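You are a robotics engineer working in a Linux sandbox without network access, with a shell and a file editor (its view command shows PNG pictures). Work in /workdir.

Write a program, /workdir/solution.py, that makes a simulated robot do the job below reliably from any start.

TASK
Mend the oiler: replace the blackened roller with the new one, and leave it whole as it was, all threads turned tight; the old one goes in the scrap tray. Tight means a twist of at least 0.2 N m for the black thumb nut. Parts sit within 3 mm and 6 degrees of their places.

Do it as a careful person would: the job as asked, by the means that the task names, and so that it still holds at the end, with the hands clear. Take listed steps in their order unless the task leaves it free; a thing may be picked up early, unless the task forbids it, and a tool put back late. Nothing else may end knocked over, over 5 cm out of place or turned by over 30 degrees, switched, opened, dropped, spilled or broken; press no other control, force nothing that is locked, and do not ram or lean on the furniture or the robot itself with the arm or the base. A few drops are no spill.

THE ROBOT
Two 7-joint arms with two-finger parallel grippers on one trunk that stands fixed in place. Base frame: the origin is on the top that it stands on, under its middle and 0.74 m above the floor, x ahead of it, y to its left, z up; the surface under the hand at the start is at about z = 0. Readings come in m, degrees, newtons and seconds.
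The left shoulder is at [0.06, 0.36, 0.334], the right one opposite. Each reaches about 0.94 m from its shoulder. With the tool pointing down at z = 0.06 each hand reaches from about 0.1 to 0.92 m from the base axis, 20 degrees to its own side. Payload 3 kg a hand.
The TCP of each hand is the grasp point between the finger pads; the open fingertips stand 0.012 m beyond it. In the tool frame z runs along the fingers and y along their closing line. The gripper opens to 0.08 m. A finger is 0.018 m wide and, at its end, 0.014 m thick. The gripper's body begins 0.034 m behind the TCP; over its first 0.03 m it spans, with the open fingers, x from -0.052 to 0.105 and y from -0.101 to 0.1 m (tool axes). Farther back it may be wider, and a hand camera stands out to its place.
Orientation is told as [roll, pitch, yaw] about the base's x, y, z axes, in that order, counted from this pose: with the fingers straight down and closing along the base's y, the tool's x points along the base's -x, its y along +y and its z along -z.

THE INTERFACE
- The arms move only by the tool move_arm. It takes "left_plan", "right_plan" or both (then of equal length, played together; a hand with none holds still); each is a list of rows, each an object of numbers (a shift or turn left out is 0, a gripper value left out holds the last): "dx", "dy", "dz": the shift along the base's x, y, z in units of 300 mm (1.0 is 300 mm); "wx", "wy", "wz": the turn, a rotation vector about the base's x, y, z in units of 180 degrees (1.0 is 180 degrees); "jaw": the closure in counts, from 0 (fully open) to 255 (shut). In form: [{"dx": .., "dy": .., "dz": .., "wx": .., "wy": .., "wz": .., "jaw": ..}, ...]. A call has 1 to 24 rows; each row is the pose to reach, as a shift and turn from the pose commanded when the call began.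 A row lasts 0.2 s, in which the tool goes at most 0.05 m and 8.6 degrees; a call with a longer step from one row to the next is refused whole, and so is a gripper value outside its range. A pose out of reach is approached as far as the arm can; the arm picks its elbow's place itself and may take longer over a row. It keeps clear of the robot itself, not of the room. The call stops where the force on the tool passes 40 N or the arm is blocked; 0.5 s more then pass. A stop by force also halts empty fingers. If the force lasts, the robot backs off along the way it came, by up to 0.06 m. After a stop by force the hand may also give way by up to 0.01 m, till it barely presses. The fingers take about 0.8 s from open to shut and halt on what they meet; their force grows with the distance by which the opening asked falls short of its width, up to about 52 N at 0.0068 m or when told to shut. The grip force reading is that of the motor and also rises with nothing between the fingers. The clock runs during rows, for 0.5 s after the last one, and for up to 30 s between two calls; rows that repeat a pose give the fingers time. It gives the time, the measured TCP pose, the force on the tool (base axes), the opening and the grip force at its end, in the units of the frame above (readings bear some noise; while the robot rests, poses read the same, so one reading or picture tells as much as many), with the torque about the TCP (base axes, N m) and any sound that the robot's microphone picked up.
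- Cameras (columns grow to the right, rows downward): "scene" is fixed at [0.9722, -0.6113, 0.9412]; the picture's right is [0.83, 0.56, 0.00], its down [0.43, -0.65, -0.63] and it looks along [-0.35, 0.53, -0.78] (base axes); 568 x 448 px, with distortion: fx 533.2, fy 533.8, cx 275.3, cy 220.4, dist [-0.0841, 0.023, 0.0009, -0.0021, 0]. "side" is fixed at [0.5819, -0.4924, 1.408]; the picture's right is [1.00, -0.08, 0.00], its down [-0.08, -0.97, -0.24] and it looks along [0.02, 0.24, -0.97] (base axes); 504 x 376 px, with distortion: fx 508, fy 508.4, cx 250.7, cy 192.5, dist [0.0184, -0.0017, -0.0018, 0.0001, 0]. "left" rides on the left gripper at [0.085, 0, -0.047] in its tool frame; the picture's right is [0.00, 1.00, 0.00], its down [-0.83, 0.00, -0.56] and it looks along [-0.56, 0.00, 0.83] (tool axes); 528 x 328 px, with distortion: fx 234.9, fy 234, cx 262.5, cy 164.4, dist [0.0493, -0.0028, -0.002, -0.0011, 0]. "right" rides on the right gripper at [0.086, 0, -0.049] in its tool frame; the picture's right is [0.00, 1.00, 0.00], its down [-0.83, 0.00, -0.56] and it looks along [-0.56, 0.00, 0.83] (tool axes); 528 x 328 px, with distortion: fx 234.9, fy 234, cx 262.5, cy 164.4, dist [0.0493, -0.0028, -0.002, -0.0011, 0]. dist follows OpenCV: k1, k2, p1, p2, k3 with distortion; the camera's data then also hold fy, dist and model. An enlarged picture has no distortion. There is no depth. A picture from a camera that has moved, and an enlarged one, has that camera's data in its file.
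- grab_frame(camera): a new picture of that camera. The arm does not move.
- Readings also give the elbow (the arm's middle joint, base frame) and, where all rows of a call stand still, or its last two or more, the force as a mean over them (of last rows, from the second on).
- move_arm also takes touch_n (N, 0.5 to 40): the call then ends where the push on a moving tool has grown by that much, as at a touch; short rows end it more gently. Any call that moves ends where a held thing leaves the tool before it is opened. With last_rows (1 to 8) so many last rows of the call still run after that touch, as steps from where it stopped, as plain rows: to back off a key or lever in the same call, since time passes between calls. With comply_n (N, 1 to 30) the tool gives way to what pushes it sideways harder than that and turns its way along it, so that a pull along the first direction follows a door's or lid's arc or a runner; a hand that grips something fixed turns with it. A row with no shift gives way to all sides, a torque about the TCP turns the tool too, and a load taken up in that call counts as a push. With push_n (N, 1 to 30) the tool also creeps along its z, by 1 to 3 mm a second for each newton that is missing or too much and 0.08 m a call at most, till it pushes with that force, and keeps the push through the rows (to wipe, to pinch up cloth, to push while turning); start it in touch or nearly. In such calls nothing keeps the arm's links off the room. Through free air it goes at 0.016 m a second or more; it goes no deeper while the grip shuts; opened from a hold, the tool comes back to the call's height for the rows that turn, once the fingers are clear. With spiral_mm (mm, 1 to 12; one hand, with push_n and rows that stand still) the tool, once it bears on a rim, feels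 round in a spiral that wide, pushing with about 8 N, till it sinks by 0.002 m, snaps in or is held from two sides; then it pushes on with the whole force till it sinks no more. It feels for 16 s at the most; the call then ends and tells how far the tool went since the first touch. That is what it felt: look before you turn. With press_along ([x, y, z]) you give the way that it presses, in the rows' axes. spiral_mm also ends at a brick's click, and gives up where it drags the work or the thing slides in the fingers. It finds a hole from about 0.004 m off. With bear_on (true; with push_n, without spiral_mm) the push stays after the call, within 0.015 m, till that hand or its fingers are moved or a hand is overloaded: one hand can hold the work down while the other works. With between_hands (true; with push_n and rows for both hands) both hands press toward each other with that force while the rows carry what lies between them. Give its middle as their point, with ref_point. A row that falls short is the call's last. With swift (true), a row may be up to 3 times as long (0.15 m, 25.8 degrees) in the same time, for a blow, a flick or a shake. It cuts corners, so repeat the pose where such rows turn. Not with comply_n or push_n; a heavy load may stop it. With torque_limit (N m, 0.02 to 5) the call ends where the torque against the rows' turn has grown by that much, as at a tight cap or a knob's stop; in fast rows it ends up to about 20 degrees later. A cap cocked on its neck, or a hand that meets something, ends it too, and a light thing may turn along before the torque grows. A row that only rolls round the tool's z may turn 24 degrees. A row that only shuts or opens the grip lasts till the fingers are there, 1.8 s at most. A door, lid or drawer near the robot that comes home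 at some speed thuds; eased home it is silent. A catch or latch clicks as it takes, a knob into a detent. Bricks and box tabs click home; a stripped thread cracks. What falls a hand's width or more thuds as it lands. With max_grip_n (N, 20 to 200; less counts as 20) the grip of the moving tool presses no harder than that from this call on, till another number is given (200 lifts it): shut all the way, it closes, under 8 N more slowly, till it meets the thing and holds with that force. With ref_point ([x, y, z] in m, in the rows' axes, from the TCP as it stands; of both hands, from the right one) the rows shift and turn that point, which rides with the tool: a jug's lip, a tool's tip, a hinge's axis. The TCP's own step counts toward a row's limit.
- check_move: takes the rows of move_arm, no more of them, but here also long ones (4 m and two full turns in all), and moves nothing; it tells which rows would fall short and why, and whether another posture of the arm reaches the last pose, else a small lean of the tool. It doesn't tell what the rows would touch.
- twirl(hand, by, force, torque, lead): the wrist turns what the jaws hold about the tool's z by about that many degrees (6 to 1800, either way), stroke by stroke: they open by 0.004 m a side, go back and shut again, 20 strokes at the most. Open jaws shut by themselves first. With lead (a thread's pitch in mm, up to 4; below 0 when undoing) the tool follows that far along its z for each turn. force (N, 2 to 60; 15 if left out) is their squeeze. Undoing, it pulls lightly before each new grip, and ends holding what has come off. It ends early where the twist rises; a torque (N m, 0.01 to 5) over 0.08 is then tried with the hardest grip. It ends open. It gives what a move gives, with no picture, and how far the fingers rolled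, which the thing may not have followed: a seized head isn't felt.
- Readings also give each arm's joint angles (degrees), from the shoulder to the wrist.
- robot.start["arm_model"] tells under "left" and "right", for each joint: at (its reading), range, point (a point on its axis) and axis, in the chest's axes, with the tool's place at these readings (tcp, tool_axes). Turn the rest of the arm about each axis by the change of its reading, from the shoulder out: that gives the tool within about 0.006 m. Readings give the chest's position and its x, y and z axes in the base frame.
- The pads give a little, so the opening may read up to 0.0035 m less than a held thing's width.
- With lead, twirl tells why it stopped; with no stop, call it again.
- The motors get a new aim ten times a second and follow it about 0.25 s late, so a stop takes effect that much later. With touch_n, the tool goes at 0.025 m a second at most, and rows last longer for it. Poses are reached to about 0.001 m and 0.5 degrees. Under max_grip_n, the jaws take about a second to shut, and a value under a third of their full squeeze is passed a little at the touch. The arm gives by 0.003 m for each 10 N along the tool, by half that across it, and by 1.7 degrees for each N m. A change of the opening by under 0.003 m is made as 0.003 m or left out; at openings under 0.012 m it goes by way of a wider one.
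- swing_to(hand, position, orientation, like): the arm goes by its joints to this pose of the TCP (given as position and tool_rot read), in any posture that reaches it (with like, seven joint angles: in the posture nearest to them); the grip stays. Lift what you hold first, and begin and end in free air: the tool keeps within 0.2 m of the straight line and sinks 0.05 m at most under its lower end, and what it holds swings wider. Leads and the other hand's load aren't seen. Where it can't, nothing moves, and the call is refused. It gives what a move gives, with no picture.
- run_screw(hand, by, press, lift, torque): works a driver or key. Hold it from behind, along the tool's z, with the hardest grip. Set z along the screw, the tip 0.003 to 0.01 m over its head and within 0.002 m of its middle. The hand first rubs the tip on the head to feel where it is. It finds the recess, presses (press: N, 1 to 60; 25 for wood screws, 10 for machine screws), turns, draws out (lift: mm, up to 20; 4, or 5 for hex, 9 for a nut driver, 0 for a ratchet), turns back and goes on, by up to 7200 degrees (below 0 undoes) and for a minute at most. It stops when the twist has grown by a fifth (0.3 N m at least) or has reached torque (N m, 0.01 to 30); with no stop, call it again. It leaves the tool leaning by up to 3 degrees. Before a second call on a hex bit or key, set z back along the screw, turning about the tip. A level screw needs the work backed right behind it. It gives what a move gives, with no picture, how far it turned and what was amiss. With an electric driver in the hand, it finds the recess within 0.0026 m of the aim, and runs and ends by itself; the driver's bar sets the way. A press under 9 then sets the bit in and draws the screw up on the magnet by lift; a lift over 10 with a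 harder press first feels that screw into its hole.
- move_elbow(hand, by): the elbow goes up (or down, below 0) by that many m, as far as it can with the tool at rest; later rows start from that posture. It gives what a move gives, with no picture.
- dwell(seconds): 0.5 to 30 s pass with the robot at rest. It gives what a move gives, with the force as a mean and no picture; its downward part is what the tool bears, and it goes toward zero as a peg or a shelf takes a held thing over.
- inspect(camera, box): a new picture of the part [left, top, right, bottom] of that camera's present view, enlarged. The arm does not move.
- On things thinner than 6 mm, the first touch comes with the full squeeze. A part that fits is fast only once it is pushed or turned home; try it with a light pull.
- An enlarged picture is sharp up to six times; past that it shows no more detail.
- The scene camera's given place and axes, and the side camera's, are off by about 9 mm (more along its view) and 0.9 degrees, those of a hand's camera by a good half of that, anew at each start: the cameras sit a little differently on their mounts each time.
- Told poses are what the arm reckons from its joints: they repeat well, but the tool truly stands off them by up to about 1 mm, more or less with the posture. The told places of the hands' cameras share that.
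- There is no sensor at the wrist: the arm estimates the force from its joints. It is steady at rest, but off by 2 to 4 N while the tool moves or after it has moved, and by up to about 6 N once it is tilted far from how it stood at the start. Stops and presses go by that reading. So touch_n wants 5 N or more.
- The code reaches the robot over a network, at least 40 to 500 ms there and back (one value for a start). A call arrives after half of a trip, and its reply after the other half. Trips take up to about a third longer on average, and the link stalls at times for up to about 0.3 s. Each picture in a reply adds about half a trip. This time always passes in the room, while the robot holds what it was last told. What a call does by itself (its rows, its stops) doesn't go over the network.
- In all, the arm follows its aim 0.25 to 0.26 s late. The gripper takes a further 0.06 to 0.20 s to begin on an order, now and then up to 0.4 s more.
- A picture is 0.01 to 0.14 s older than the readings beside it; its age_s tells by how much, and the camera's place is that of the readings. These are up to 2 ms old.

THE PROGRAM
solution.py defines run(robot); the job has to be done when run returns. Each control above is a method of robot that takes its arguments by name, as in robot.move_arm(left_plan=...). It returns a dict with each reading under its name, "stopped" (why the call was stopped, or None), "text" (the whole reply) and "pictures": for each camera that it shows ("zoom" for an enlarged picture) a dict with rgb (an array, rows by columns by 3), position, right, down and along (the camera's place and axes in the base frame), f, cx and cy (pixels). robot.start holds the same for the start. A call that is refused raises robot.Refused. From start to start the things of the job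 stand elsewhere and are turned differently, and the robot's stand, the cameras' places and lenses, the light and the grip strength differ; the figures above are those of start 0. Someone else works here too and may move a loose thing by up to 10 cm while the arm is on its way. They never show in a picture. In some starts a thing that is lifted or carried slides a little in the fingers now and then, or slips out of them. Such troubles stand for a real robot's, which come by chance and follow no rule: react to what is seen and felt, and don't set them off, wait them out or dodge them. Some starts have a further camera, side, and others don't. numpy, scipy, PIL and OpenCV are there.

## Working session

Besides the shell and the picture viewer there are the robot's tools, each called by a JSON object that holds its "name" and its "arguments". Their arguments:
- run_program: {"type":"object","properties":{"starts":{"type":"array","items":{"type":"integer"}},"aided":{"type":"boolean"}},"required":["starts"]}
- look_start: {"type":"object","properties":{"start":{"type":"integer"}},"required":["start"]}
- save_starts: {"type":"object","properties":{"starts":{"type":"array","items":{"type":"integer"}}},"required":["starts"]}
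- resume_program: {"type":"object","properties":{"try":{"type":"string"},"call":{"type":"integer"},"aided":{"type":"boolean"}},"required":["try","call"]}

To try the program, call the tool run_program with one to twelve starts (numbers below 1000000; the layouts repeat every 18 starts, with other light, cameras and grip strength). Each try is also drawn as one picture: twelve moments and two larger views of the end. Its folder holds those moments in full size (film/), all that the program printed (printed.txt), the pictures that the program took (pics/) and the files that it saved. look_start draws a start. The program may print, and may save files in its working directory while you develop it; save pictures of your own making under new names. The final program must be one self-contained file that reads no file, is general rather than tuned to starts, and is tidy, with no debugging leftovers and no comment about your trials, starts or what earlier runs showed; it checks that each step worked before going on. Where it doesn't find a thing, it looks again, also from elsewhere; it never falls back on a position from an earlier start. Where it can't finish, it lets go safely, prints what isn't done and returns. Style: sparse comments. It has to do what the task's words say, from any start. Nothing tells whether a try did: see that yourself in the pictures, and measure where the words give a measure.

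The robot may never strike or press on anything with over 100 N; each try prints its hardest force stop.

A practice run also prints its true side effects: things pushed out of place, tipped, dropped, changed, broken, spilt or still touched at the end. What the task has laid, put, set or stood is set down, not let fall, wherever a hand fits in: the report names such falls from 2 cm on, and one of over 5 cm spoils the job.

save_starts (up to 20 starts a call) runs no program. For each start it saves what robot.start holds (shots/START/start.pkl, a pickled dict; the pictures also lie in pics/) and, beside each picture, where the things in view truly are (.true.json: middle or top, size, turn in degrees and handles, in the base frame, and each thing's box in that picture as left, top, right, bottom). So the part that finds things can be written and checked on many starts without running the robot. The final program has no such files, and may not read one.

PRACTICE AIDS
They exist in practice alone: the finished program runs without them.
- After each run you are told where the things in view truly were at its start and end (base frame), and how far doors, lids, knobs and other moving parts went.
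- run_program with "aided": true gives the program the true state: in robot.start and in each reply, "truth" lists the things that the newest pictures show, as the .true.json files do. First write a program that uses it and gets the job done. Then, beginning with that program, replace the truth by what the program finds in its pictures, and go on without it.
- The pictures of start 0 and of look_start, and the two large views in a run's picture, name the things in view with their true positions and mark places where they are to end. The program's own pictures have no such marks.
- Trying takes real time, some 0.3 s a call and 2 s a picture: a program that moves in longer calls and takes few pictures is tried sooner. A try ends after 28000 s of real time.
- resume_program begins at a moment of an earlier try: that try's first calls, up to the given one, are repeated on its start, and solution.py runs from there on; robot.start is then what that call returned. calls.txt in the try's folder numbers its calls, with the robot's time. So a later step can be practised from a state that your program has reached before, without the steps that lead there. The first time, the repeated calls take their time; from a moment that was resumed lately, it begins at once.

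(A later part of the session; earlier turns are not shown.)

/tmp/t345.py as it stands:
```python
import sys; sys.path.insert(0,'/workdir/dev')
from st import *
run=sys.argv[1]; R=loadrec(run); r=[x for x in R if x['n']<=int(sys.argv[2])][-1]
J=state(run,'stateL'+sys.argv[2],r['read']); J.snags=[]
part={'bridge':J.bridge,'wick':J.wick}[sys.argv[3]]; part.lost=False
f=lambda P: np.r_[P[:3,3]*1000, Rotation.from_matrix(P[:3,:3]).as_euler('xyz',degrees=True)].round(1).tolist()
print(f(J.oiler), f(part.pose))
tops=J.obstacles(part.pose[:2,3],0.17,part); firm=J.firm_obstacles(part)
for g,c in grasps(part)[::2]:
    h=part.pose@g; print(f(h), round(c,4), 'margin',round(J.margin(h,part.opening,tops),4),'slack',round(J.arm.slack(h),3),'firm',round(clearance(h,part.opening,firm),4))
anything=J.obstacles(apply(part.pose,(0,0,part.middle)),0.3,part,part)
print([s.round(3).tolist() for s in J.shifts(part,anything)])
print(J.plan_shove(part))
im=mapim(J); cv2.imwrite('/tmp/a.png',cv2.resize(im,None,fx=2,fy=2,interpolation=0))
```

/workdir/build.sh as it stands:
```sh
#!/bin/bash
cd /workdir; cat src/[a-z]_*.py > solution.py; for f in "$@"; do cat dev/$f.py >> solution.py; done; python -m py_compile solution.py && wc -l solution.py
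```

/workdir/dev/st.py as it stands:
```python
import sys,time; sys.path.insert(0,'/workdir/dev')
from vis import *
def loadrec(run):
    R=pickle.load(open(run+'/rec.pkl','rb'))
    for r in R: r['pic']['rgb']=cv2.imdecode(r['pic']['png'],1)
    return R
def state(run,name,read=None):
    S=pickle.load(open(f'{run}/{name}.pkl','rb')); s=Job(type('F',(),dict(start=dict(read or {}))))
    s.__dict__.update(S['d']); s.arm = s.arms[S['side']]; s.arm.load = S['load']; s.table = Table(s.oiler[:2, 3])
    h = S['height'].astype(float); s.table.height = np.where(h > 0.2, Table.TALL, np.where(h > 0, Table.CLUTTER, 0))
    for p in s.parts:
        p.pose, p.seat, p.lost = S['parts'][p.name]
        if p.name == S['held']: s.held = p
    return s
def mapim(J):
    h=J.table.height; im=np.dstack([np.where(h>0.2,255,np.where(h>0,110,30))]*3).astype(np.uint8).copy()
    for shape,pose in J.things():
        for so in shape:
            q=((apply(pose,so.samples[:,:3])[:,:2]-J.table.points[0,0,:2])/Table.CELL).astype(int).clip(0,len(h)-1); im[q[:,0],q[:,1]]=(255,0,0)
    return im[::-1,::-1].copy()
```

```bash
cd /workdir && python3 /tmp/t345.py runs/051_start100 445 wick | grep -E "^\[5[678]" | awk '{print}' | head -40 | cut -c1-200; sed -i 's/grasps(part)\[::2\]/grasps(part)/' /tmp/t345.py;  python3 /tmp/t345.py runs/051_start100 445 wick | grep -E "23.0,|14.0," | grep -E "^\[58"
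```

```text
[561.2, -82.6, 14.0, 0.0, 0.0, 4.3] 0.0006 margin -0.0308 slack 0.054 firm -0.0308
[565.2, -82.3, 14.0, 0.0, 0.0, 4.3] 0.0007 margin -0.0272 slack 0.055 firm -0.0272
[569.2, -82.0, 14.0, 0.0, 0.0, 4.3] 0.0008 margin -0.0232 slack 0.055 firm -0.0232
[573.2, -81.7, 14.0, 0.0, 0.0, 4.3] 0.001 margin -0.0192 slack 0.055 firm -0.0192
[577.2, -81.4, 14.0, 0.0, 0.0, 4.3] 0.0011 margin -0.0152 slack 0.056 firm -0.0152
[581.1, -81.1, 14.0, 0.0, 0.0, 4.3] 0.0012 margin -0.0112 slack 0.056 firm -0.0112
[585.1, -80.8, 14.0, 0.0, 0.0, 4.3] 0.0013 margin -0.0072 slack 0.057 firm -0.0072
[569.2, -82.0, 14.0, 0.0, 0.0, 4.3] 0.0066 margin -0.0232 slack 0.055 firm -0.0232
[579.2, -81.3, 14.0, 0.0, 0.0, 4.3] 0.0069 margin -0.0132 slack 0.056 firm -0.0132
[589.1, -80.5, 14.0, 0.0, 0.0, 4.3] 0.0072 margin -0.006 slack 0.057 firm -0.006
[569.2, -82.0, 14.8, -0.0, -5.0, 4.3] 0.0073 margin -0.0296 slack 0.048 firm -0.0296
[569.2, -82.0, 14.8, 0.0, -5.0, -175.7] 0.0073 margin -0.0174 slack 0.039 firm -0.0174
[579.2, -81.3, 14.8, -0.0, -5.0, 4.3] 0.0076 margin -0.0196 slack 0.049 firm -0.0196
[579.2, -81.3, 14.8, 0.0, -5.0, -175.7] 0.0076 margin -0.008 slack 0.039 firm -0.008
[589.1, -80.5, 14.8, -0.0, -5.0, 4.3] 0.0079 margin -0.0096 slack 0.05 firm -0.0096
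[589.1, -80.5, 14.8, 0.0, -5.0, -175.7] 0.0079 margin -0.0045 slack 0.039 firm -0.0045
[569.2, -82.0, 15.6, 0.0, -10.0, 4.3] 0.0079 margin -0.031 slack 0.041 firm -0.031
[569.2, -82.0, 15.6, 0.0, -10.0, -175.7] 0.0079 margin -0.0125 slack 0.039 firm -0.0125
[579.2, -81.3, 15.6, 0.0, -10.0, 4.3] 0.0082 margin -0.0268 slack 0.042 firm -0.0268
[579.2, -81.3, 15.6, 0.0, -10.0, -175.7] 0.0082 margin -0.0054 slack 0.039 firm -0.0054
[589.1, -80.5, 15.6, 0.0, -10.0, 4.3] 0.0085 margin -0.019 slack 0.043 firm -0.0169
[589.1, -80.5, 15.6, 0.0, -10.0, -175.7] 0.0085 margin -0.0045 slack 0.039 firm -0.0045
[569.2, -82.0, 16.2, -0.0, -15.0, 4.3] 0.0085 margin -0.0306 slack 0.034 firm -0.0306
[569.2, -82.0, 16.2, 0.0, -15.0, -175.7] 0.0085 margin -0.0081 slack 0.039 firm -0.0081
[579.2, -81.3, 16.2, -0.0, -15.0, 4.3] 0.0088 margin -0.031 slack 0.035 firm -0.031
[579.2, -81.3, 16.2, 0.0, -15.0, -175.7] 0.0088 margin -0.005 slack 0.039 firm -0.005
[589.1, -80.5, 16.2, -0.0, -15.0, 4.3] 0.0091 margin -0.0324 slack 0.036 firm -0.026
[589.1, -80.5, 16.2, 0.0, -15.0, -175.7] 0.0091 margin -0.0045 slack 0.039 firm -0.0045
[569.2, -82.0, 16.7, 0.0, -20.0, 4.3] 0.0091 margin -0.0395 slack 0.027 firm -0.0277
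[569.2, -82.0, 16.7, 0.0, -20.0, -175.7] 0.0091 margin -0.0114 slack 0.039 firm -0.0056
[579.2, -81.3, 16.7, 0.0, -20.0, 4.3] 0.0094 margin -0.0402 slack 0.028 firm -0.0309
[579.2, -81.3, 16.7, 0.0, -20.0, -175.7] 0.0094 margin -0.0111 slack 0.039 firm -0.005
[561.2, -82.6, 23.0, 0.0, 0.0, 4.3] 0.0096 margin -0.0269 slack 0.055 firm -0.0269
[565.2, -82.3, 23.0, 0.0, 0.0, 4.3] 0.0097 margin -0.024 slack 0.055 firm -0.024
[569.2, -82.0, 17.1, 0.0, -25.0, 4.3] 0.0097 margin -0.0585 slack 0.02 firm -0.0235
[569.2, -82.0, 17.1, 0.0, -25.0, -175.7] 0.0097 margin -0.0122 slack 0.039 firm -0.0091
[589.1, -80.5, 16.7, 0.0, -20.0, 4.3] 0.0097 margin -0.0432 slack 0.029 firm -0.031
[589.1, -80.5, 16.7, 0.0, -20.0, -175.7] 0.0097 margin -0.0106 slack 0.039 firm -0.0045
[569.2, -82.0, 23.0, 0.0, 0.0, 4.3] 0.0098 margin -0.0228 slack 0.056 firm -0.0228
[573.2, -81.7, 23.0, 0.0, 0.0, 4.3] 0.01 margin -0.0191 slack 0.056 firm -0.0191
[581.1, -81.1, 14.0, 0.0, 0.0, -175.7] 0.0007 margin -0.0112 slack 0.039 firm -0.0112
[585.1, -80.8, 14.0, 0.0, 0.0, -175.7] 0.0008 margin -0.0072 slack 0.039 firm -0.0072
[581.1, -81.1, 14.0, 0.0, 0.0, 4.3] 0.0012 margin -0.0112 slack 0.056 firm -0.0112
[585.1, -80.8, 14.0, 0.0, 0.0, 4.3] 0.0013 margin -0.0072 slack 0.057 firm -0.0072
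[589.1, -80.5, 14.0, 0.0, 0.0, 4.3] 0.0072 margin -0.006 slack 0.057 firm -0.006
[589.1, -80.5, 14.0, 0.0, 0.0, -175.7] 0.0072 margin -0.006 slack 0.039 firm -0.006
[581.1, -81.1, 23.0, 0.0, 0.0, -175.7] 0.0097 margin -0.0112 slack 0.039 firm -0.0112
[585.1, -80.8, 23.0, 0.0, 0.0, -175.7] 0.0098 margin -0.0072 slack 0.039 firm -0.0072
[581.1, -81.1, 23.0, 0.0, 0.0, 4.3] 0.0102 margin -0.0112 slack 0.057 firm -0.0112
[585.1, -80.8, 23.0, 0.0, 0.0, 4.3] 0.0103 margin -0.0072 slack 0.057 firm -0.0072
```

View /tmp/a.png

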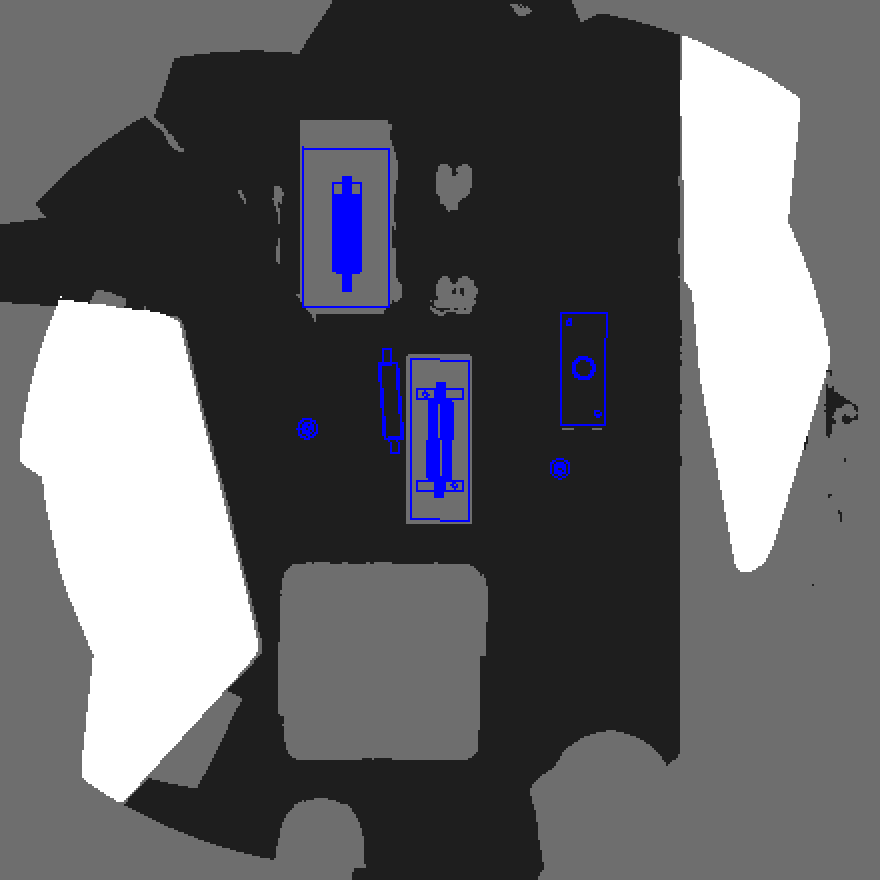

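```bash
cd /workdir && ./build.sh && awk 'length>125' solution.py | wc -l && grep -n "lifts = " solution.py && cp -r src src_v11 && cp solution.py final_v5.py
```

```text
1537 solution.py
0
789:    lifts = (0, 0.006 if part.shape is ROLLER else 0.009) if part.on_table else [0]     # clear of the base plate
```

{"name": "run_program", "arguments": {"starts": [351,352,353,354,355,356,357,358,359,360,361,362]}}

```text
start 351: the program ran to its end; ended at 836 s after 403 calls; force stops 0; side effects: none; picture: runs/053_start351/film.png
truly, at the start (base frame, m): new roller middle [0.575, -0.063, 0.015], turned 143.0 degrees; yellow upper roller middle [0.5, -0.145, 0.06], turned 0.0 degrees; red wick bar middle [0.5, -0.145, 0.082], turned 0.0 degrees; oiler bridge middle [0.5, -0.145, 0.115], turned 0.0 degrees; black thumb nut middle [0.443, -0.163, 0.107], turned 0.0 degrees; black thumb nut middle [0.557, -0.127, 0.107], turned 0.0 degrees; blackened roller middle [0.5, -0.145, 0.03], turned 0.0 degrees; scrap tray top [0.765, -0.03, 0.004], turned 0.0 degrees; oiler leaflet middle [0.518, 0.227, 0.133], turned 11.0 degrees
truly, at the end (base frame, m): new roller middle [0.5, -0.145, 0.03], turned 0.0 degrees; yellow upper roller middle [0.5, -0.145, 0.06], turned 0.0 degrees; red wick bar middle [0.5, -0.145, 0.082], turned 0.0 degrees; oiler bridge middle [0.501, -0.145, 0.115], turned 0.0 degrees; black thumb nut middle [0.443, -0.163, 0.107], turned -52.0 degrees; black thumb nut middle [0.557, -0.127, 0.107], turned -11.0 degrees; blackened roller middle [0.756, -0.029, 0.019], turned 0.0 degrees; scrap tray top [0.765, -0.03, 0.004], turned 0.0 degrees; grey parts tray middle [0.235, -0.075, 0.008], turned 0.0 degrees; wooden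 roller rest middle [0.74, -0.16, 0.016], turned 0.0 degrees; oiler leaflet middle [0.518, 0.227, 0.133], turned 11.0 degrees
Trying again: the part slipped out of the fingers

start 352: the program ran to its end; ended at 717 s after 369 calls; force stops 0; side effects: none; picture: runs/053_start352/film.png
truly, at the start (base frame, m): new roller middle [0.608, -0.248, 0.015], turned -175.0 degrees; yellow upper roller middle [0.5, -0.145, 0.06], turned 0.0 degrees; red wick bar middle [0.5, -0.145, 0.082], turned 0.0 degrees; oiler bridge middle [0.5, -0.145, 0.115], turned 0.0 degrees; black thumb nut middle [0.443, -0.163, 0.107], turned 0.0 degrees; black thumb nut middle [0.557, -0.127, 0.107], turned 0.0 degrees; blackened roller middle [0.5, -0.145, 0.03], turned 0.0 degrees; scrap tray top [0.765, -0.03, 0.004], turned 0.0 degrees; oiler leaflet middle [0.422, 0.22, 0.133], turned 14.0 degrees; scrap tray middle [0.765, -0.03, 0.015], turned 0.0 degrees
truly, at the end (base frame, m): new roller middle [0.5, -0.145, 0.03], turned 180.0 degrees; yellow upper roller middle [0.5, -0.145, 0.06], turned 0.0 degrees; red wick bar middle [0.5, -0.145, 0.082], turned 0.0 degrees; oiler bridge middle [0.5, -0.145, 0.115], turned 0.0 degrees; black thumb nut middle [0.443, -0.163, 0.107], turned 67.0 degrees; black thumb nut middle [0.557, -0.127, 0.107], turned 42.0 degrees; blackened roller middle [0.764, -0.029, 0.019], turned 0.0 degrees; scrap tray top [0.765, -0.03, 0.004], turned 0.0 degrees; grey parts tray middle [0.235, -0.075, 0.008], turned 0.0 degrees; wooden roller rest middle [0.74, -0.16, 0.016], turned 0.0 degrees; oiler leaflet middle [0.422, 0.22, 0.133], turned 14.0 degrees

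start 353: the program ran to its end; ended at 882 s after 424 calls; force stops 1, the hardest at 40 N; side effects: none; picture: runs/053_start353/film.png
truly, at the start (base frame, m): new roller middle [0.727, -0.219, 0.015], turned 24.0 degrees; yellow upper roller middle [0.45, -0.145, 0.06], turned 0.0 degrees; red wick bar middle [0.45, -0.145, 0.082], turned 0.0 degrees; oiler bridge middle [0.45, -0.145, 0.115], turned 0.0 degrees; black thumb nut middle [0.393, -0.163, 0.107], turned 0.0 degrees; black thumb nut middle [0.507, -0.127, 0.107], turned 0.0 degrees; blackened roller middle [0.45, -0.145, 0.03], turned 0.0 degrees; scrap tray top [0.715, -0.03, 0.004], turned 0.0 degrees; oiler leaflet middle [0.333, 0.175, 0.133], turned 2.0 degrees; scrap tray middle [0.715, -0.03, 0.015], turned 0.0 degrees; wooden roller rest middle [0.722, -0.153, 0.016], turned -3.0 degrees
truly, at the end (base frame, m): new roller middle [0.45, -0.145, 0.03], turned 0.0 degrees; yellow upper roller middle [0.45, -0.145, 0.06], turned 0.0 degrees; red wick bar middle [0.45, -0.145, 0.082], turned 0.0 degrees; oiler bridge middle [0.449, -0.145, 0.115], turned 0.0 degrees; black thumb nut middle [0.393, -0.163, 0.107], turned -101.0 degrees; black thumb nut middle [0.507, -0.127, 0.107], turned -39.0 degrees; blackened roller middle [0.705, -0.027, 0.019], turned 0.0 degrees; scrap tray top [0.715, -0.03, 0.004], turned 0.0 degrees; grey parts tray middle [0.185, -0.075, 0.008], turned 0.0 degrees; oiler leaflet middle [0.333, 0.175, 0.133], turned 2.0 degrees; wooden roller rest middle [0.722, -0.153, 0.016], turned -3.0 degrees
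Trying again: the part slipped out of the fingers
Trying again: the part slipped out of the fingers
Trying again: stopped in row 1 (right hand): the force on the tool passed its limit at 40 N (the readings are from after the stop); the commanded pose is now the measured one

start 354: the program ran to its end; ended at 762 s after 392 calls; force stops 0; side effects: none; picture: runs/053_start354/film.png
truly, at the start (base frame, m): new roller middle [0.818, -0.334, 0.015], turned -119.0 degrees; yellow upper roller middle [0.6, -0.145, 0.06], turned 0.0 degrees; red wick bar middle [0.6, -0.145, 0.082], turned 0.0 degrees; oiler bridge middle [0.6, -0.145, 0.115], turned 0.0 degrees; black thumb nut middle [0.543, -0.163, 0.107], turned 0.0 degrees; black thumb nut middle [0.657, -0.127, 0.107], turned 0.0 degrees; blackened roller middle [0.6, -0.145, 0.03], turned 0.0 degrees; scrap tray top [0.865, -0.03, 0.004], turned 0.0 degrees; oiler leaflet middle [0.672, 0.222, 0.133], turned -20.0 degrees
truly, at the end (base frame, m): new roller middle [0.6, -0.145, 0.03], turned 180.0 degrees; yellow upper roller middle [0.6, -0.145, 0.06], turned 0.0 degrees; red wick bar middle [0.6, -0.145, 0.082], turned 0.0 degrees; oiler bridge middle [0.6, -0.145, 0.115], turned -1.0 degrees; black thumb nut middle [0.543, -0.163, 0.107], turned -49.0 degrees; black thumb nut middle [0.657, -0.127, 0.107], turned -10.0 degrees; blackened roller middle [0.864, -0.029, 0.019], turned 0.0 degrees; scrap tray top [0.865, -0.03, 0.004], turned 0.0 degrees; grey parts tray middle [0.335, -0.075, 0.008], turned 0.0 degrees; wooden roller rest middle [0.741, -0.294, 0.016], turned 14.0 degrees

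start 355: the program ran to its end; ended at 982 s after 457 calls; force stops 0; side effects: none; picture: runs/053_start355/film.png
truly, at the start (base frame, m): new roller middle [0.632, -0.064, 0.015], turned 31.0 degrees; yellow upper roller middle [0.6, -0.145, 0.06], turned 0.0 degrees; oiler bridge middle [0.6, -0.145, 0.115], turned 0.0 degrees; black thumb nut middle [0.543, -0.163, 0.107], turned 0.0 degrees; black thumb nut middle [0.657, -0.127, 0.107], turned 0.0 degrees; blackened roller middle [0.6, -0.145, 0.03], turned 0.0 degrees; scrap tray top [0.865, -0.03, 0.004], turned 0.0 degrees; oiler leaflet middle [0.674, 0.2, 0.133], turned -1.0 degrees; grey parts tray middle [0.335, -0.075, 0.008], turned 0.0 degrees
truly, at the end (base frame, m): new roller middle [0.6, -0.145, 0.03], turned 0.0 degrees; yellow upper roller middle [0.6, -0.145, 0.06], turned 0.0 degrees; oiler bridge middle [0.6, -0.145, 0.115], turned 0.0 degrees; black thumb nut middle [0.543, -0.163, 0.107], turned -79.0 degrees; black thumb nut middle [0.657, -0.127, 0.107], turned -10.0 degrees; blackened roller middle [0.855, -0.027, 0.019], turned -180.0 degrees; scrap tray top [0.865, -0.03, 0.004], turned 0.0 degrees; grey parts tray middle [0.335, -0.075, 0.008], turned 0.0 degrees; wooden roller rest middle [0.84, -0.16, 0.016], turned 0.0 degrees; oiler leaflet middle [0.674, 0.2, 0.133], turned -1.0 degrees
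Trying again: the part slipped out of the fingers
Trying again: the blackened roller is no longer seen in its place

start 356: the program ran to its end; ended at 824 s after 390 calls; force stops 0; side effects: none; picture: runs/053_start356/film.png
truly, at the start (base frame, m): new roller middle [0.578, 0.226, 0.015], turned -126.0 degrees; yellow upper roller middle [0.495, 0.15, 0.06], turned 90.0 degrees; red wick bar middle [0.495, 0.15, 0.082], turned 90.0 degrees; oiler bridge middle [0.495, 0.15, 0.115], turned 90.0 degrees; black thumb nut middle [0.513, 0.093, 0.107], turned 90.0 degrees; black thumb nut middle [0.477, 0.207, 0.107], turned 90.0 degrees; blackened roller middle [0.495, 0.15, 0.03], turned 90.0 degrees; scrap tray top [0.38, 0.415, 0.004], turned 90.0 degrees; wooden roller rest middle [0.51, 0.39, 0.016], turned 90.0 degrees; scrap tray middle [0.38, 0.415, 0.015], turned 90.0 degrees; grey parts tray middle [0.425, -0.115, 0.008], turned 90.0 degrees
truly, at the end (base frame, m): new roller middle [0.495, 0.15, 0.03], turned -90.0 degrees; yellow upper roller middle [0.495, 0.15, 0.06], turned 90.0 degrees; red wick bar middle [0.495, 0.149, 0.082], turned 90.0 degrees; oiler bridge middle [0.495, 0.15, 0.115], turned 90.0 degrees; black thumb nut middle [0.513, 0.093, 0.107], turned -139.0 degrees; black thumb nut middle [0.477, 0.207, 0.107], turned 11.0 degrees; blackened roller middle [0.377, 0.405, 0.019], turned -91.0 degrees; scrap tray top [0.38, 0.415, 0.004], turned 90.0 degrees; grey parts tray middle [0.425, -0.115, 0.008], turned 90.0 degrees; oiler leaflet middle [0.166, 0.026, 0.133], turned 92.0 degrees; wooden roller rest middle [0.51, 0.39, 0.016], turned 90.0 degrees
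Trying again: the fingers missed the bridge

start 357: the program ran to its end; ended at 824 s after 409 calls; force stops 0; side effects: none; picture: runs/053_start357/film.png
truly, at the start (base frame, m): new roller middle [0.619, -0.24, 0.015], turned -37.0 degrees; yellow upper roller middle [0.6, -0.145, 0.06], turned 0.0 degrees; red wick bar middle [0.6, -0.145, 0.082], turned 0.0 degrees; oiler bridge middle [0.6, -0.145, 0.115], turned 0.0 degrees; black thumb nut middle [0.543, -0.163, 0.107], turned 0.0 degrees; black thumb nut middle [0.657, -0.127, 0.107], turned 0.0 degrees; blackened roller middle [0.6, -0.145, 0.03], turned 0.0 degrees; scrap tray top [0.798, -0.058, 0.004], turned -175.0 degrees; oiler leaflet middle [0.657, 0.238, 0.133], turned 4.0 degrees
truly, at the end (base frame, m): new roller middle [0.6, -0.145, 0.03], turned 180.0 degrees; yellow upper roller middle [0.6, -0.145, 0.06], turned 0.0 degrees; red wick bar middle [0.6, -0.145, 0.082], turned 0.0 degrees; oiler bridge middle [0.6, -0.145, 0.115], turned 0.0 degrees; black thumb nut middle [0.543, -0.163, 0.107], turned 161.0 degrees; black thumb nut middle [0.657, -0.127, 0.107], turned -70.0 degrees; blackened roller middle [0.798, -0.057, 0.019], turned -175.0 degrees; scrap tray top [0.798, -0.058, 0.004], turned -175.0 degrees; grey parts tray middle [0.335, -0.075, 0.008], turned 0.0 degrees; scrap tray middle [0.798, -0.058, 0.015], turned -175.0 degrees; wooden roller rest middle [0.84, -0.16, 0.016], turned 0.0 degrees
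Trying again: the part slipped out of the fingers
Trying again: the part slipped out of the fingers

start 358: the program ran to its end; ended at 868 s after 404 calls; force stops 0; side effects: none; picture: runs/053_start358/film.png
truly, at the start (base frame, m): new roller middle [0.606, -0.243, 0.015], turned -17.0 degrees; yellow upper roller middle [0.5, -0.145, 0.06], turned 0.0 degrees; red wick bar middle [0.5, -0.145, 0.082], turned 0.0 degrees; oiler bridge middle [0.5, -0.145, 0.115], turned 0.0 degrees; black thumb nut middle [0.443, -0.163, 0.107], turned 0.0 degrees; black thumb nut middle [0.557, -0.127, 0.107], turned 0.0 degrees; blackened roller middle [0.5, -0.145, 0.03], turned 0.0 degrees; scrap tray top [0.765, -0.03, 0.004], turned 0.0 degrees; oiler leaflet middle [0.517, 0.198, 0.133], turned -8.0 degrees; scrap tray middle [0.765, -0.03, 0.015], turned 0.0 degrees; grey parts tray middle [0.235, -0.075, 0.008], turned 0.0 degrees
truly, at the end (base frame, m): new roller middle [0.5, -0.145, 0.03], turned -180.0 degrees; yellow upper roller middle [0.499, -0.145, 0.06], turned 0.0 degrees; oiler bridge middle [0.5, -0.145, 0.115], turned 0.0 degrees; black thumb nut middle [0.443, -0.163, 0.107], turned 64.0 degrees; black thumb nut middle [0.557, -0.127, 0.107], turned -9.0 degrees; blackened roller middle [0.756, -0.027, 0.019], turned 179.0 degrees; scrap tray top [0.765, -0.03, 0.004], turned 0.0 degrees; grey parts tray middle [0.235, -0.075, 0.008], turned 0.0 degrees; wooden roller rest middle [0.74, -0.16, 0.016], turned 0.0 degrees; oiler leaflet middle [0.517, 0.198, 0.133], turned -8.0 degrees
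Trying again: the new roller is no longer seen in its place

start 359: the program ran to its end; ended at 764 s after 394 calls; force stops 1, the hardest at 40 N; side effects: none; picture: runs/053_start359/film.png
truly, at the start (base frame, m): new roller middle [0.774, -0.366, 0.015], turned -148.0 degrees; yellow upper roller middle [0.5, -0.145, 0.06], turned 0.0 degrees; red wick bar middle [0.5, -0.145, 0.082], turned 0.0 degrees; oiler bridge middle [0.5, -0.145, 0.115], turned 0.0 degrees; black thumb nut middle [0.443, -0.163, 0.107], turned 0.0 degrees; black thumb nut middle [0.557, -0.127, 0.107], turned 0.0 degrees; blackened roller middle [0.5, -0.145, 0.03], turned 0.0 degrees; scrap tray top [0.765, -0.03, 0.004], turned 0.0 degrees; oiler leaflet middle [0.487, 0.228, 0.133], turned -17.0 degrees; scrap tray middle [0.765, -0.03, 0.015], turned 0.0 degrees; wooden roller rest middle [0.722, -0.216, 0.016], turned -3.0 degrees
truly, at the end (base frame, m): new roller middle [0.5, -0.145, 0.03], turned 180.0 degrees; yellow upper roller middle [0.499, -0.145, 0.06], turned 0.0 degrees; red wick bar middle [0.499, -0.145, 0.082], turned 0.0 degrees; oiler bridge middle [0.501, -0.144, 0.115], turned 0.0 degrees; black thumb nut middle [0.443, -0.163, 0.107], turned -50.0 degrees; black thumb nut middle [0.557, -0.127, 0.107], turned -101.0 degrees; blackened roller middle [0.764, -0.029, 0.019], turned -180.0 degrees; scrap tray top [0.765, -0.03, 0.004], turned 0.0 degrees; grey parts tray middle [0.235, -0.075, 0.008], turned 0.0 degrees; wooden roller rest middle [0.722, -0.216, 0.016], turned -3.0 degrees; oiler leaflet middle [0.487, 0.228, 0.133], turned -17.0 degrees

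start 360: the program ran to its end; ended at 1178 s after 591 calls; force stops 0; side effects: none; picture: runs/053_start360/film.png
truly, at the start (base frame, m): new roller middle [0.684, -0.265, 0.015], turned -55.0 degrees; yellow upper roller middle [0.6, -0.145, 0.06], turned 0.0 degrees; oiler bridge middle [0.6, -0.145, 0.115], turned 0.0 degrees; black thumb nut middle [0.543, -0.163, 0.107], turned 0.0 degrees; black thumb nut middle [0.657, -0.127, 0.107], turned 0.0 degrees; blackened roller middle [0.6, -0.145, 0.03], turned 0.0 degrees; scrap tray top [0.865, -0.03, 0.004], turned 0.0 degrees; oiler leaflet middle [0.597, 0.222, 0.133], turned -11.0 degrees; grey parts tray middle [0.335, -0.075, 0.008], turned 0.0 degrees; scrap tray middle [0.865, -0.03, 0.015], turned 0.0 degrees; wooden roller rest middle [0.782, -0.231, 0.016], turned -16.0 degrees
truly, at the end (base frame, m): new roller middle [0.6, -0.145, 0.03], turned 180.0 degrees; yellow upper roller middle [0.6, -0.145, 0.06], turned 0.0 degrees; red wick bar middle [0.6, -0.145, 0.082], turned 0.0 degrees; oiler bridge middle [0.599, -0.145, 0.115], turned 0.0 degrees; black thumb nut middle [0.543, -0.163, 0.107], turned 65.0 degrees; black thumb nut middle [0.657, -0.127, 0.107], turned -10.0 degrees; blackened roller middle [0.856, -0.029, 0.019], turned 0.0 degrees; scrap tray top [0.865, -0.03, 0.004], turned 0.0 degrees; grey parts tray middle [0.335, -0.075, 0.008], turned 0.0 degrees; wooden roller rest middle [0.782, -0.231, 0.016], turned -16.0 degrees; oiler leaflet middle [0.597, 0.222, 0.133], turned -11.0 degrees
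Trying again: the part slipped out of the fingers
Trying again: the new roller is no longer seen in its place
Trying again: the part slipped out of the fingers
Trying again: the part slipped out of the fingers

start 361: the program ran to its end; ended at 963 s after 443 calls; force stops 0; side effects: none; picture: runs/053_start361/film.png
truly, at the start (base frame, m): new roller middle [0.371, 0.229, 0.015], turned -165.0 degrees; yellow upper roller middle [0.6, 0.145, 0.06], turned -180.0 degrees; red wick bar middle [0.6, 0.145, 0.082], turned -180.0 degrees; oiler bridge middle [0.6, 0.145, 0.115], turned 180.0 degrees; black thumb nut middle [0.657, 0.163, 0.107], turned -180.0 degrees; black thumb nut middle [0.543, 0.127, 0.107], turned -180.0 degrees; blackened roller middle [0.6, 0.145, 0.03], turned -180.0 degrees; scrap tray top [0.335, 0.03, 0.004], turned -180.0 degrees; oiler leaflet middle [0.517, -0.231, 0.133], turned 174.0 degrees; wooden roller rest middle [0.36, 0.16, 0.016], turned -180.0 degrees; scrap tray middle [0.335, 0.03, 0.015], turned -180.0 degrees
truly, at the end (base frame, m): new roller middle [0.6, 0.145, 0.03], turned 180.0 degrees; yellow upper roller middle [0.6, 0.145, 0.06], turned 180.0 degrees; red wick bar middle [0.601, 0.145, 0.082], turned 180.0 degrees; oiler bridge middle [0.601, 0.144, 0.115], turned -180.0 degrees; black thumb nut middle [0.657, 0.163, 0.107], turned -174.0 degrees; black thumb nut middle [0.543, 0.127, 0.107], turned -121.0 degrees; blackened roller middle [0.334, 0.028, 0.019], turned -180.0 degrees; scrap tray top [0.335, 0.03, 0.004], turned 180.0 degrees; wooden roller rest middle [0.36, 0.16, 0.016], turned -180.0 degrees; scrap tray middle [0.335, 0.03, 0.015], turned 180.0 degrees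; oiler leaflet middle [0.517, -0.231, 0.133], turned 174.0 degrees; grey parts tray middle [0.865, 0.075, 0.008], turned -180.0 degrees
Trying again: the part slipped out of the fingers
Trying again: the part slipped out of the fingers

start 362: the program ran to its end; ended at 774 s after 358 calls; force stops 0; side effects: none; picture: runs/053_start362/film.png
truly, at the start (base frame, m): new roller middle [0.607, -0.323, 0.015], turned 15.0 degrees; yellow upper roller middle [0.5, -0.145, 0.06], turned 0.0 degrees; oiler bridge middle [0.5, -0.145, 0.115], turned 0.0 degrees; black thumb nut middle [0.443, -0.163, 0.107], turned 0.0 degrees; black thumb nut middle [0.557, -0.127, 0.107], turned 0.0 degrees; blackened roller middle [0.5, -0.145, 0.03], turned 0.0 degrees; scrap tray top [0.765, -0.03, 0.004], turned 0.0 degrees; oiler leaflet middle [0.595, 0.244, 0.133], turned 13.0 degrees
truly, at the end (base frame, m): new roller middle [0.499, -0.145, 0.03], turned 0.0 degrees; yellow upper roller middle [0.5, -0.145, 0.06], turned 0.0 degrees; oiler bridge middle [0.5, -0.145, 0.115], turned 0.0 degrees; black thumb nut middle [0.443, -0.163, 0.107], turned -53.0 degrees; black thumb nut middle [0.557, -0.127, 0.107], turned 113.0 degrees; blackened roller middle [0.765, -0.029, 0.019], turned 0.0 degrees; scrap tray top [0.765, -0.03, 0.004], turned 0.0 degrees; grey parts tray middle [0.235, -0.075, 0.008], turned 0.0 degrees; wooden roller rest middle [0.696, -0.276, 0.016], turned -4.0 degrees
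```

```bash
cd /workdir && cat > dev/ends.py <<'E'
import sys,glob
from PIL import Image, ImageDraw
ims=[]
for d in sorted(glob.glob(f'runs/{sys.argv[1]}_start*')):
    im=Image.open(sorted(glob.glob(d+'/film/11_*.png'))[0]).convert('RGB').crop((67,0,573,400)); ImageDraw.Draw(im).text((5,5),d[-8:],fill=(255,255,0)); ims.append(im)
M=Image.new('RGB',(506*4,400*((len(ims)+3)//4)))
for k,i in enumerate(ims): M.paste(i,(506*(k%4),400*(k//4)))
M.save('/tmp/a.png')
E
python3 dev/ends.py 053; for s in 353 356 359; do echo == $s; grep -niE "stop|block" runs/053_start$s/calls.txt | grep -v "changed" | head -5 | cut -c1-260; done; head -5 runs/053_start356/calls.txt | cut -c1-200; ls runs/053_start356/pics | wc -l
```

```text
== 353
== 356
== 359
1 1.6 s move_arm
2 6.0 s move_arm
3 6.9 s move_arm
4 8.2 s move_arm
5 11.8 s move_arm
118
```

View /tmp/a.png

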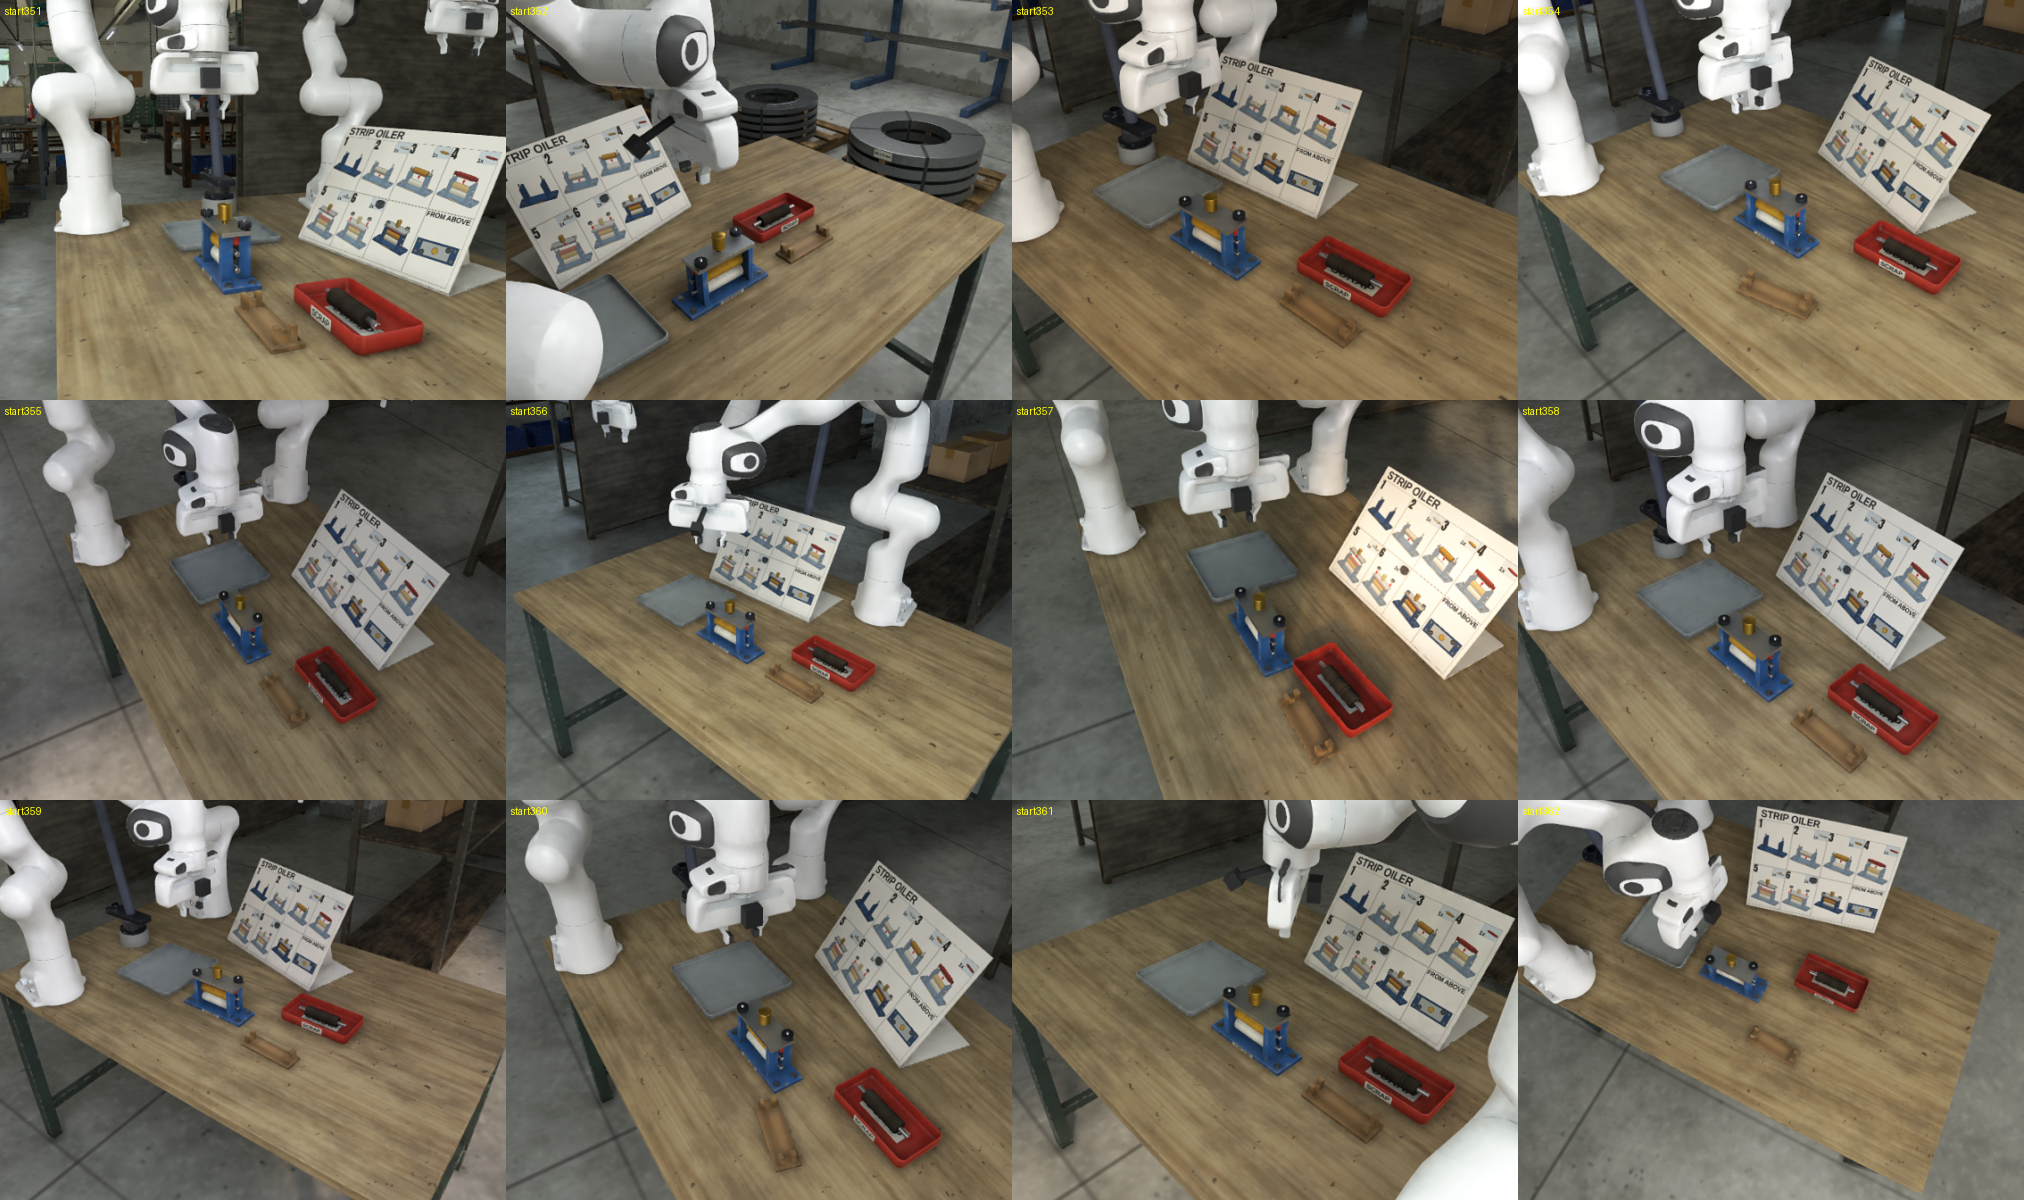

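```bash
cd /workdir && for s in 355 358 362 356; do echo $s $(ls runs/053_start$s/pics/*.png | sed 's/.*\///; s/_.*//' | tr '\n' ' '); done
```

```text
355 000 000 000 000 007 010 013 015 018 020 023 025 028 068 108 125 142 159 165 167 170 172 188 194 199 204 206 208 210 213 217 225 228 231 237 242 250 252 258 260 264 272 278 283 291 297 301 305 317 322 324 328 337 343 345 349 359 364 366 370 378 384 386 436 439 443 451 456 458 508
358 000 000 000 000 008 010 013 015 018 020 023 025 028 067 106 120 136 153 168 171 177 180 184 189 191 194 196 198 200 203 205 207 211 218 226 230 237 244 246 250 258 264 266 270 278 283 285 289 299 306 308 313 321 327 329 379 381 386 396 402 404 454
362 000 000 000 000 006 009 011 014 016 019 021 024 026 065 101 117 133 147 163 165 170 173 177 187 193 195 200 208 214 216 220 229 235 237 241 250 256 259 263 271 279 281 332 334 338 346 352 354 404
356 000 000 000 000 008 011 013 016 018 021 023 026 028 061 103 118 134 148 163 165 172 175 180 188 195 197 201 210 218 220 224 234 240 242 246 255 257 259 261 264 266 268 270 273 277 284 289 291 296 302 309 311 361 363 367 378 384 386 436
```

```bash
cd /workdir && python3 - <<'E'
import glob,cv2,numpy as np
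sel=[(355,(345,349,359)),(358,(285,289,299)),(362,(237,241,250)),(356,(246,255,257))]
rows=[]
for s,ns in sel:
    ims=[]
    for n in ns:
        f=glob.glob(f'runs/053_start{s}/pics/{n:03d}_*.png')[0]; im=cv2.imread(f); im=cv2.resize(im,(528,328)); cv2.putText(im,f'{s} {n}',(5,18),0,0.6,(0,255,255),2); ims.append(im)
    rows.append(np.hstack(ims))
cv2.imwrite('/tmp/a.png',np.vstack(rows))
E
```

```text
(no output)
```

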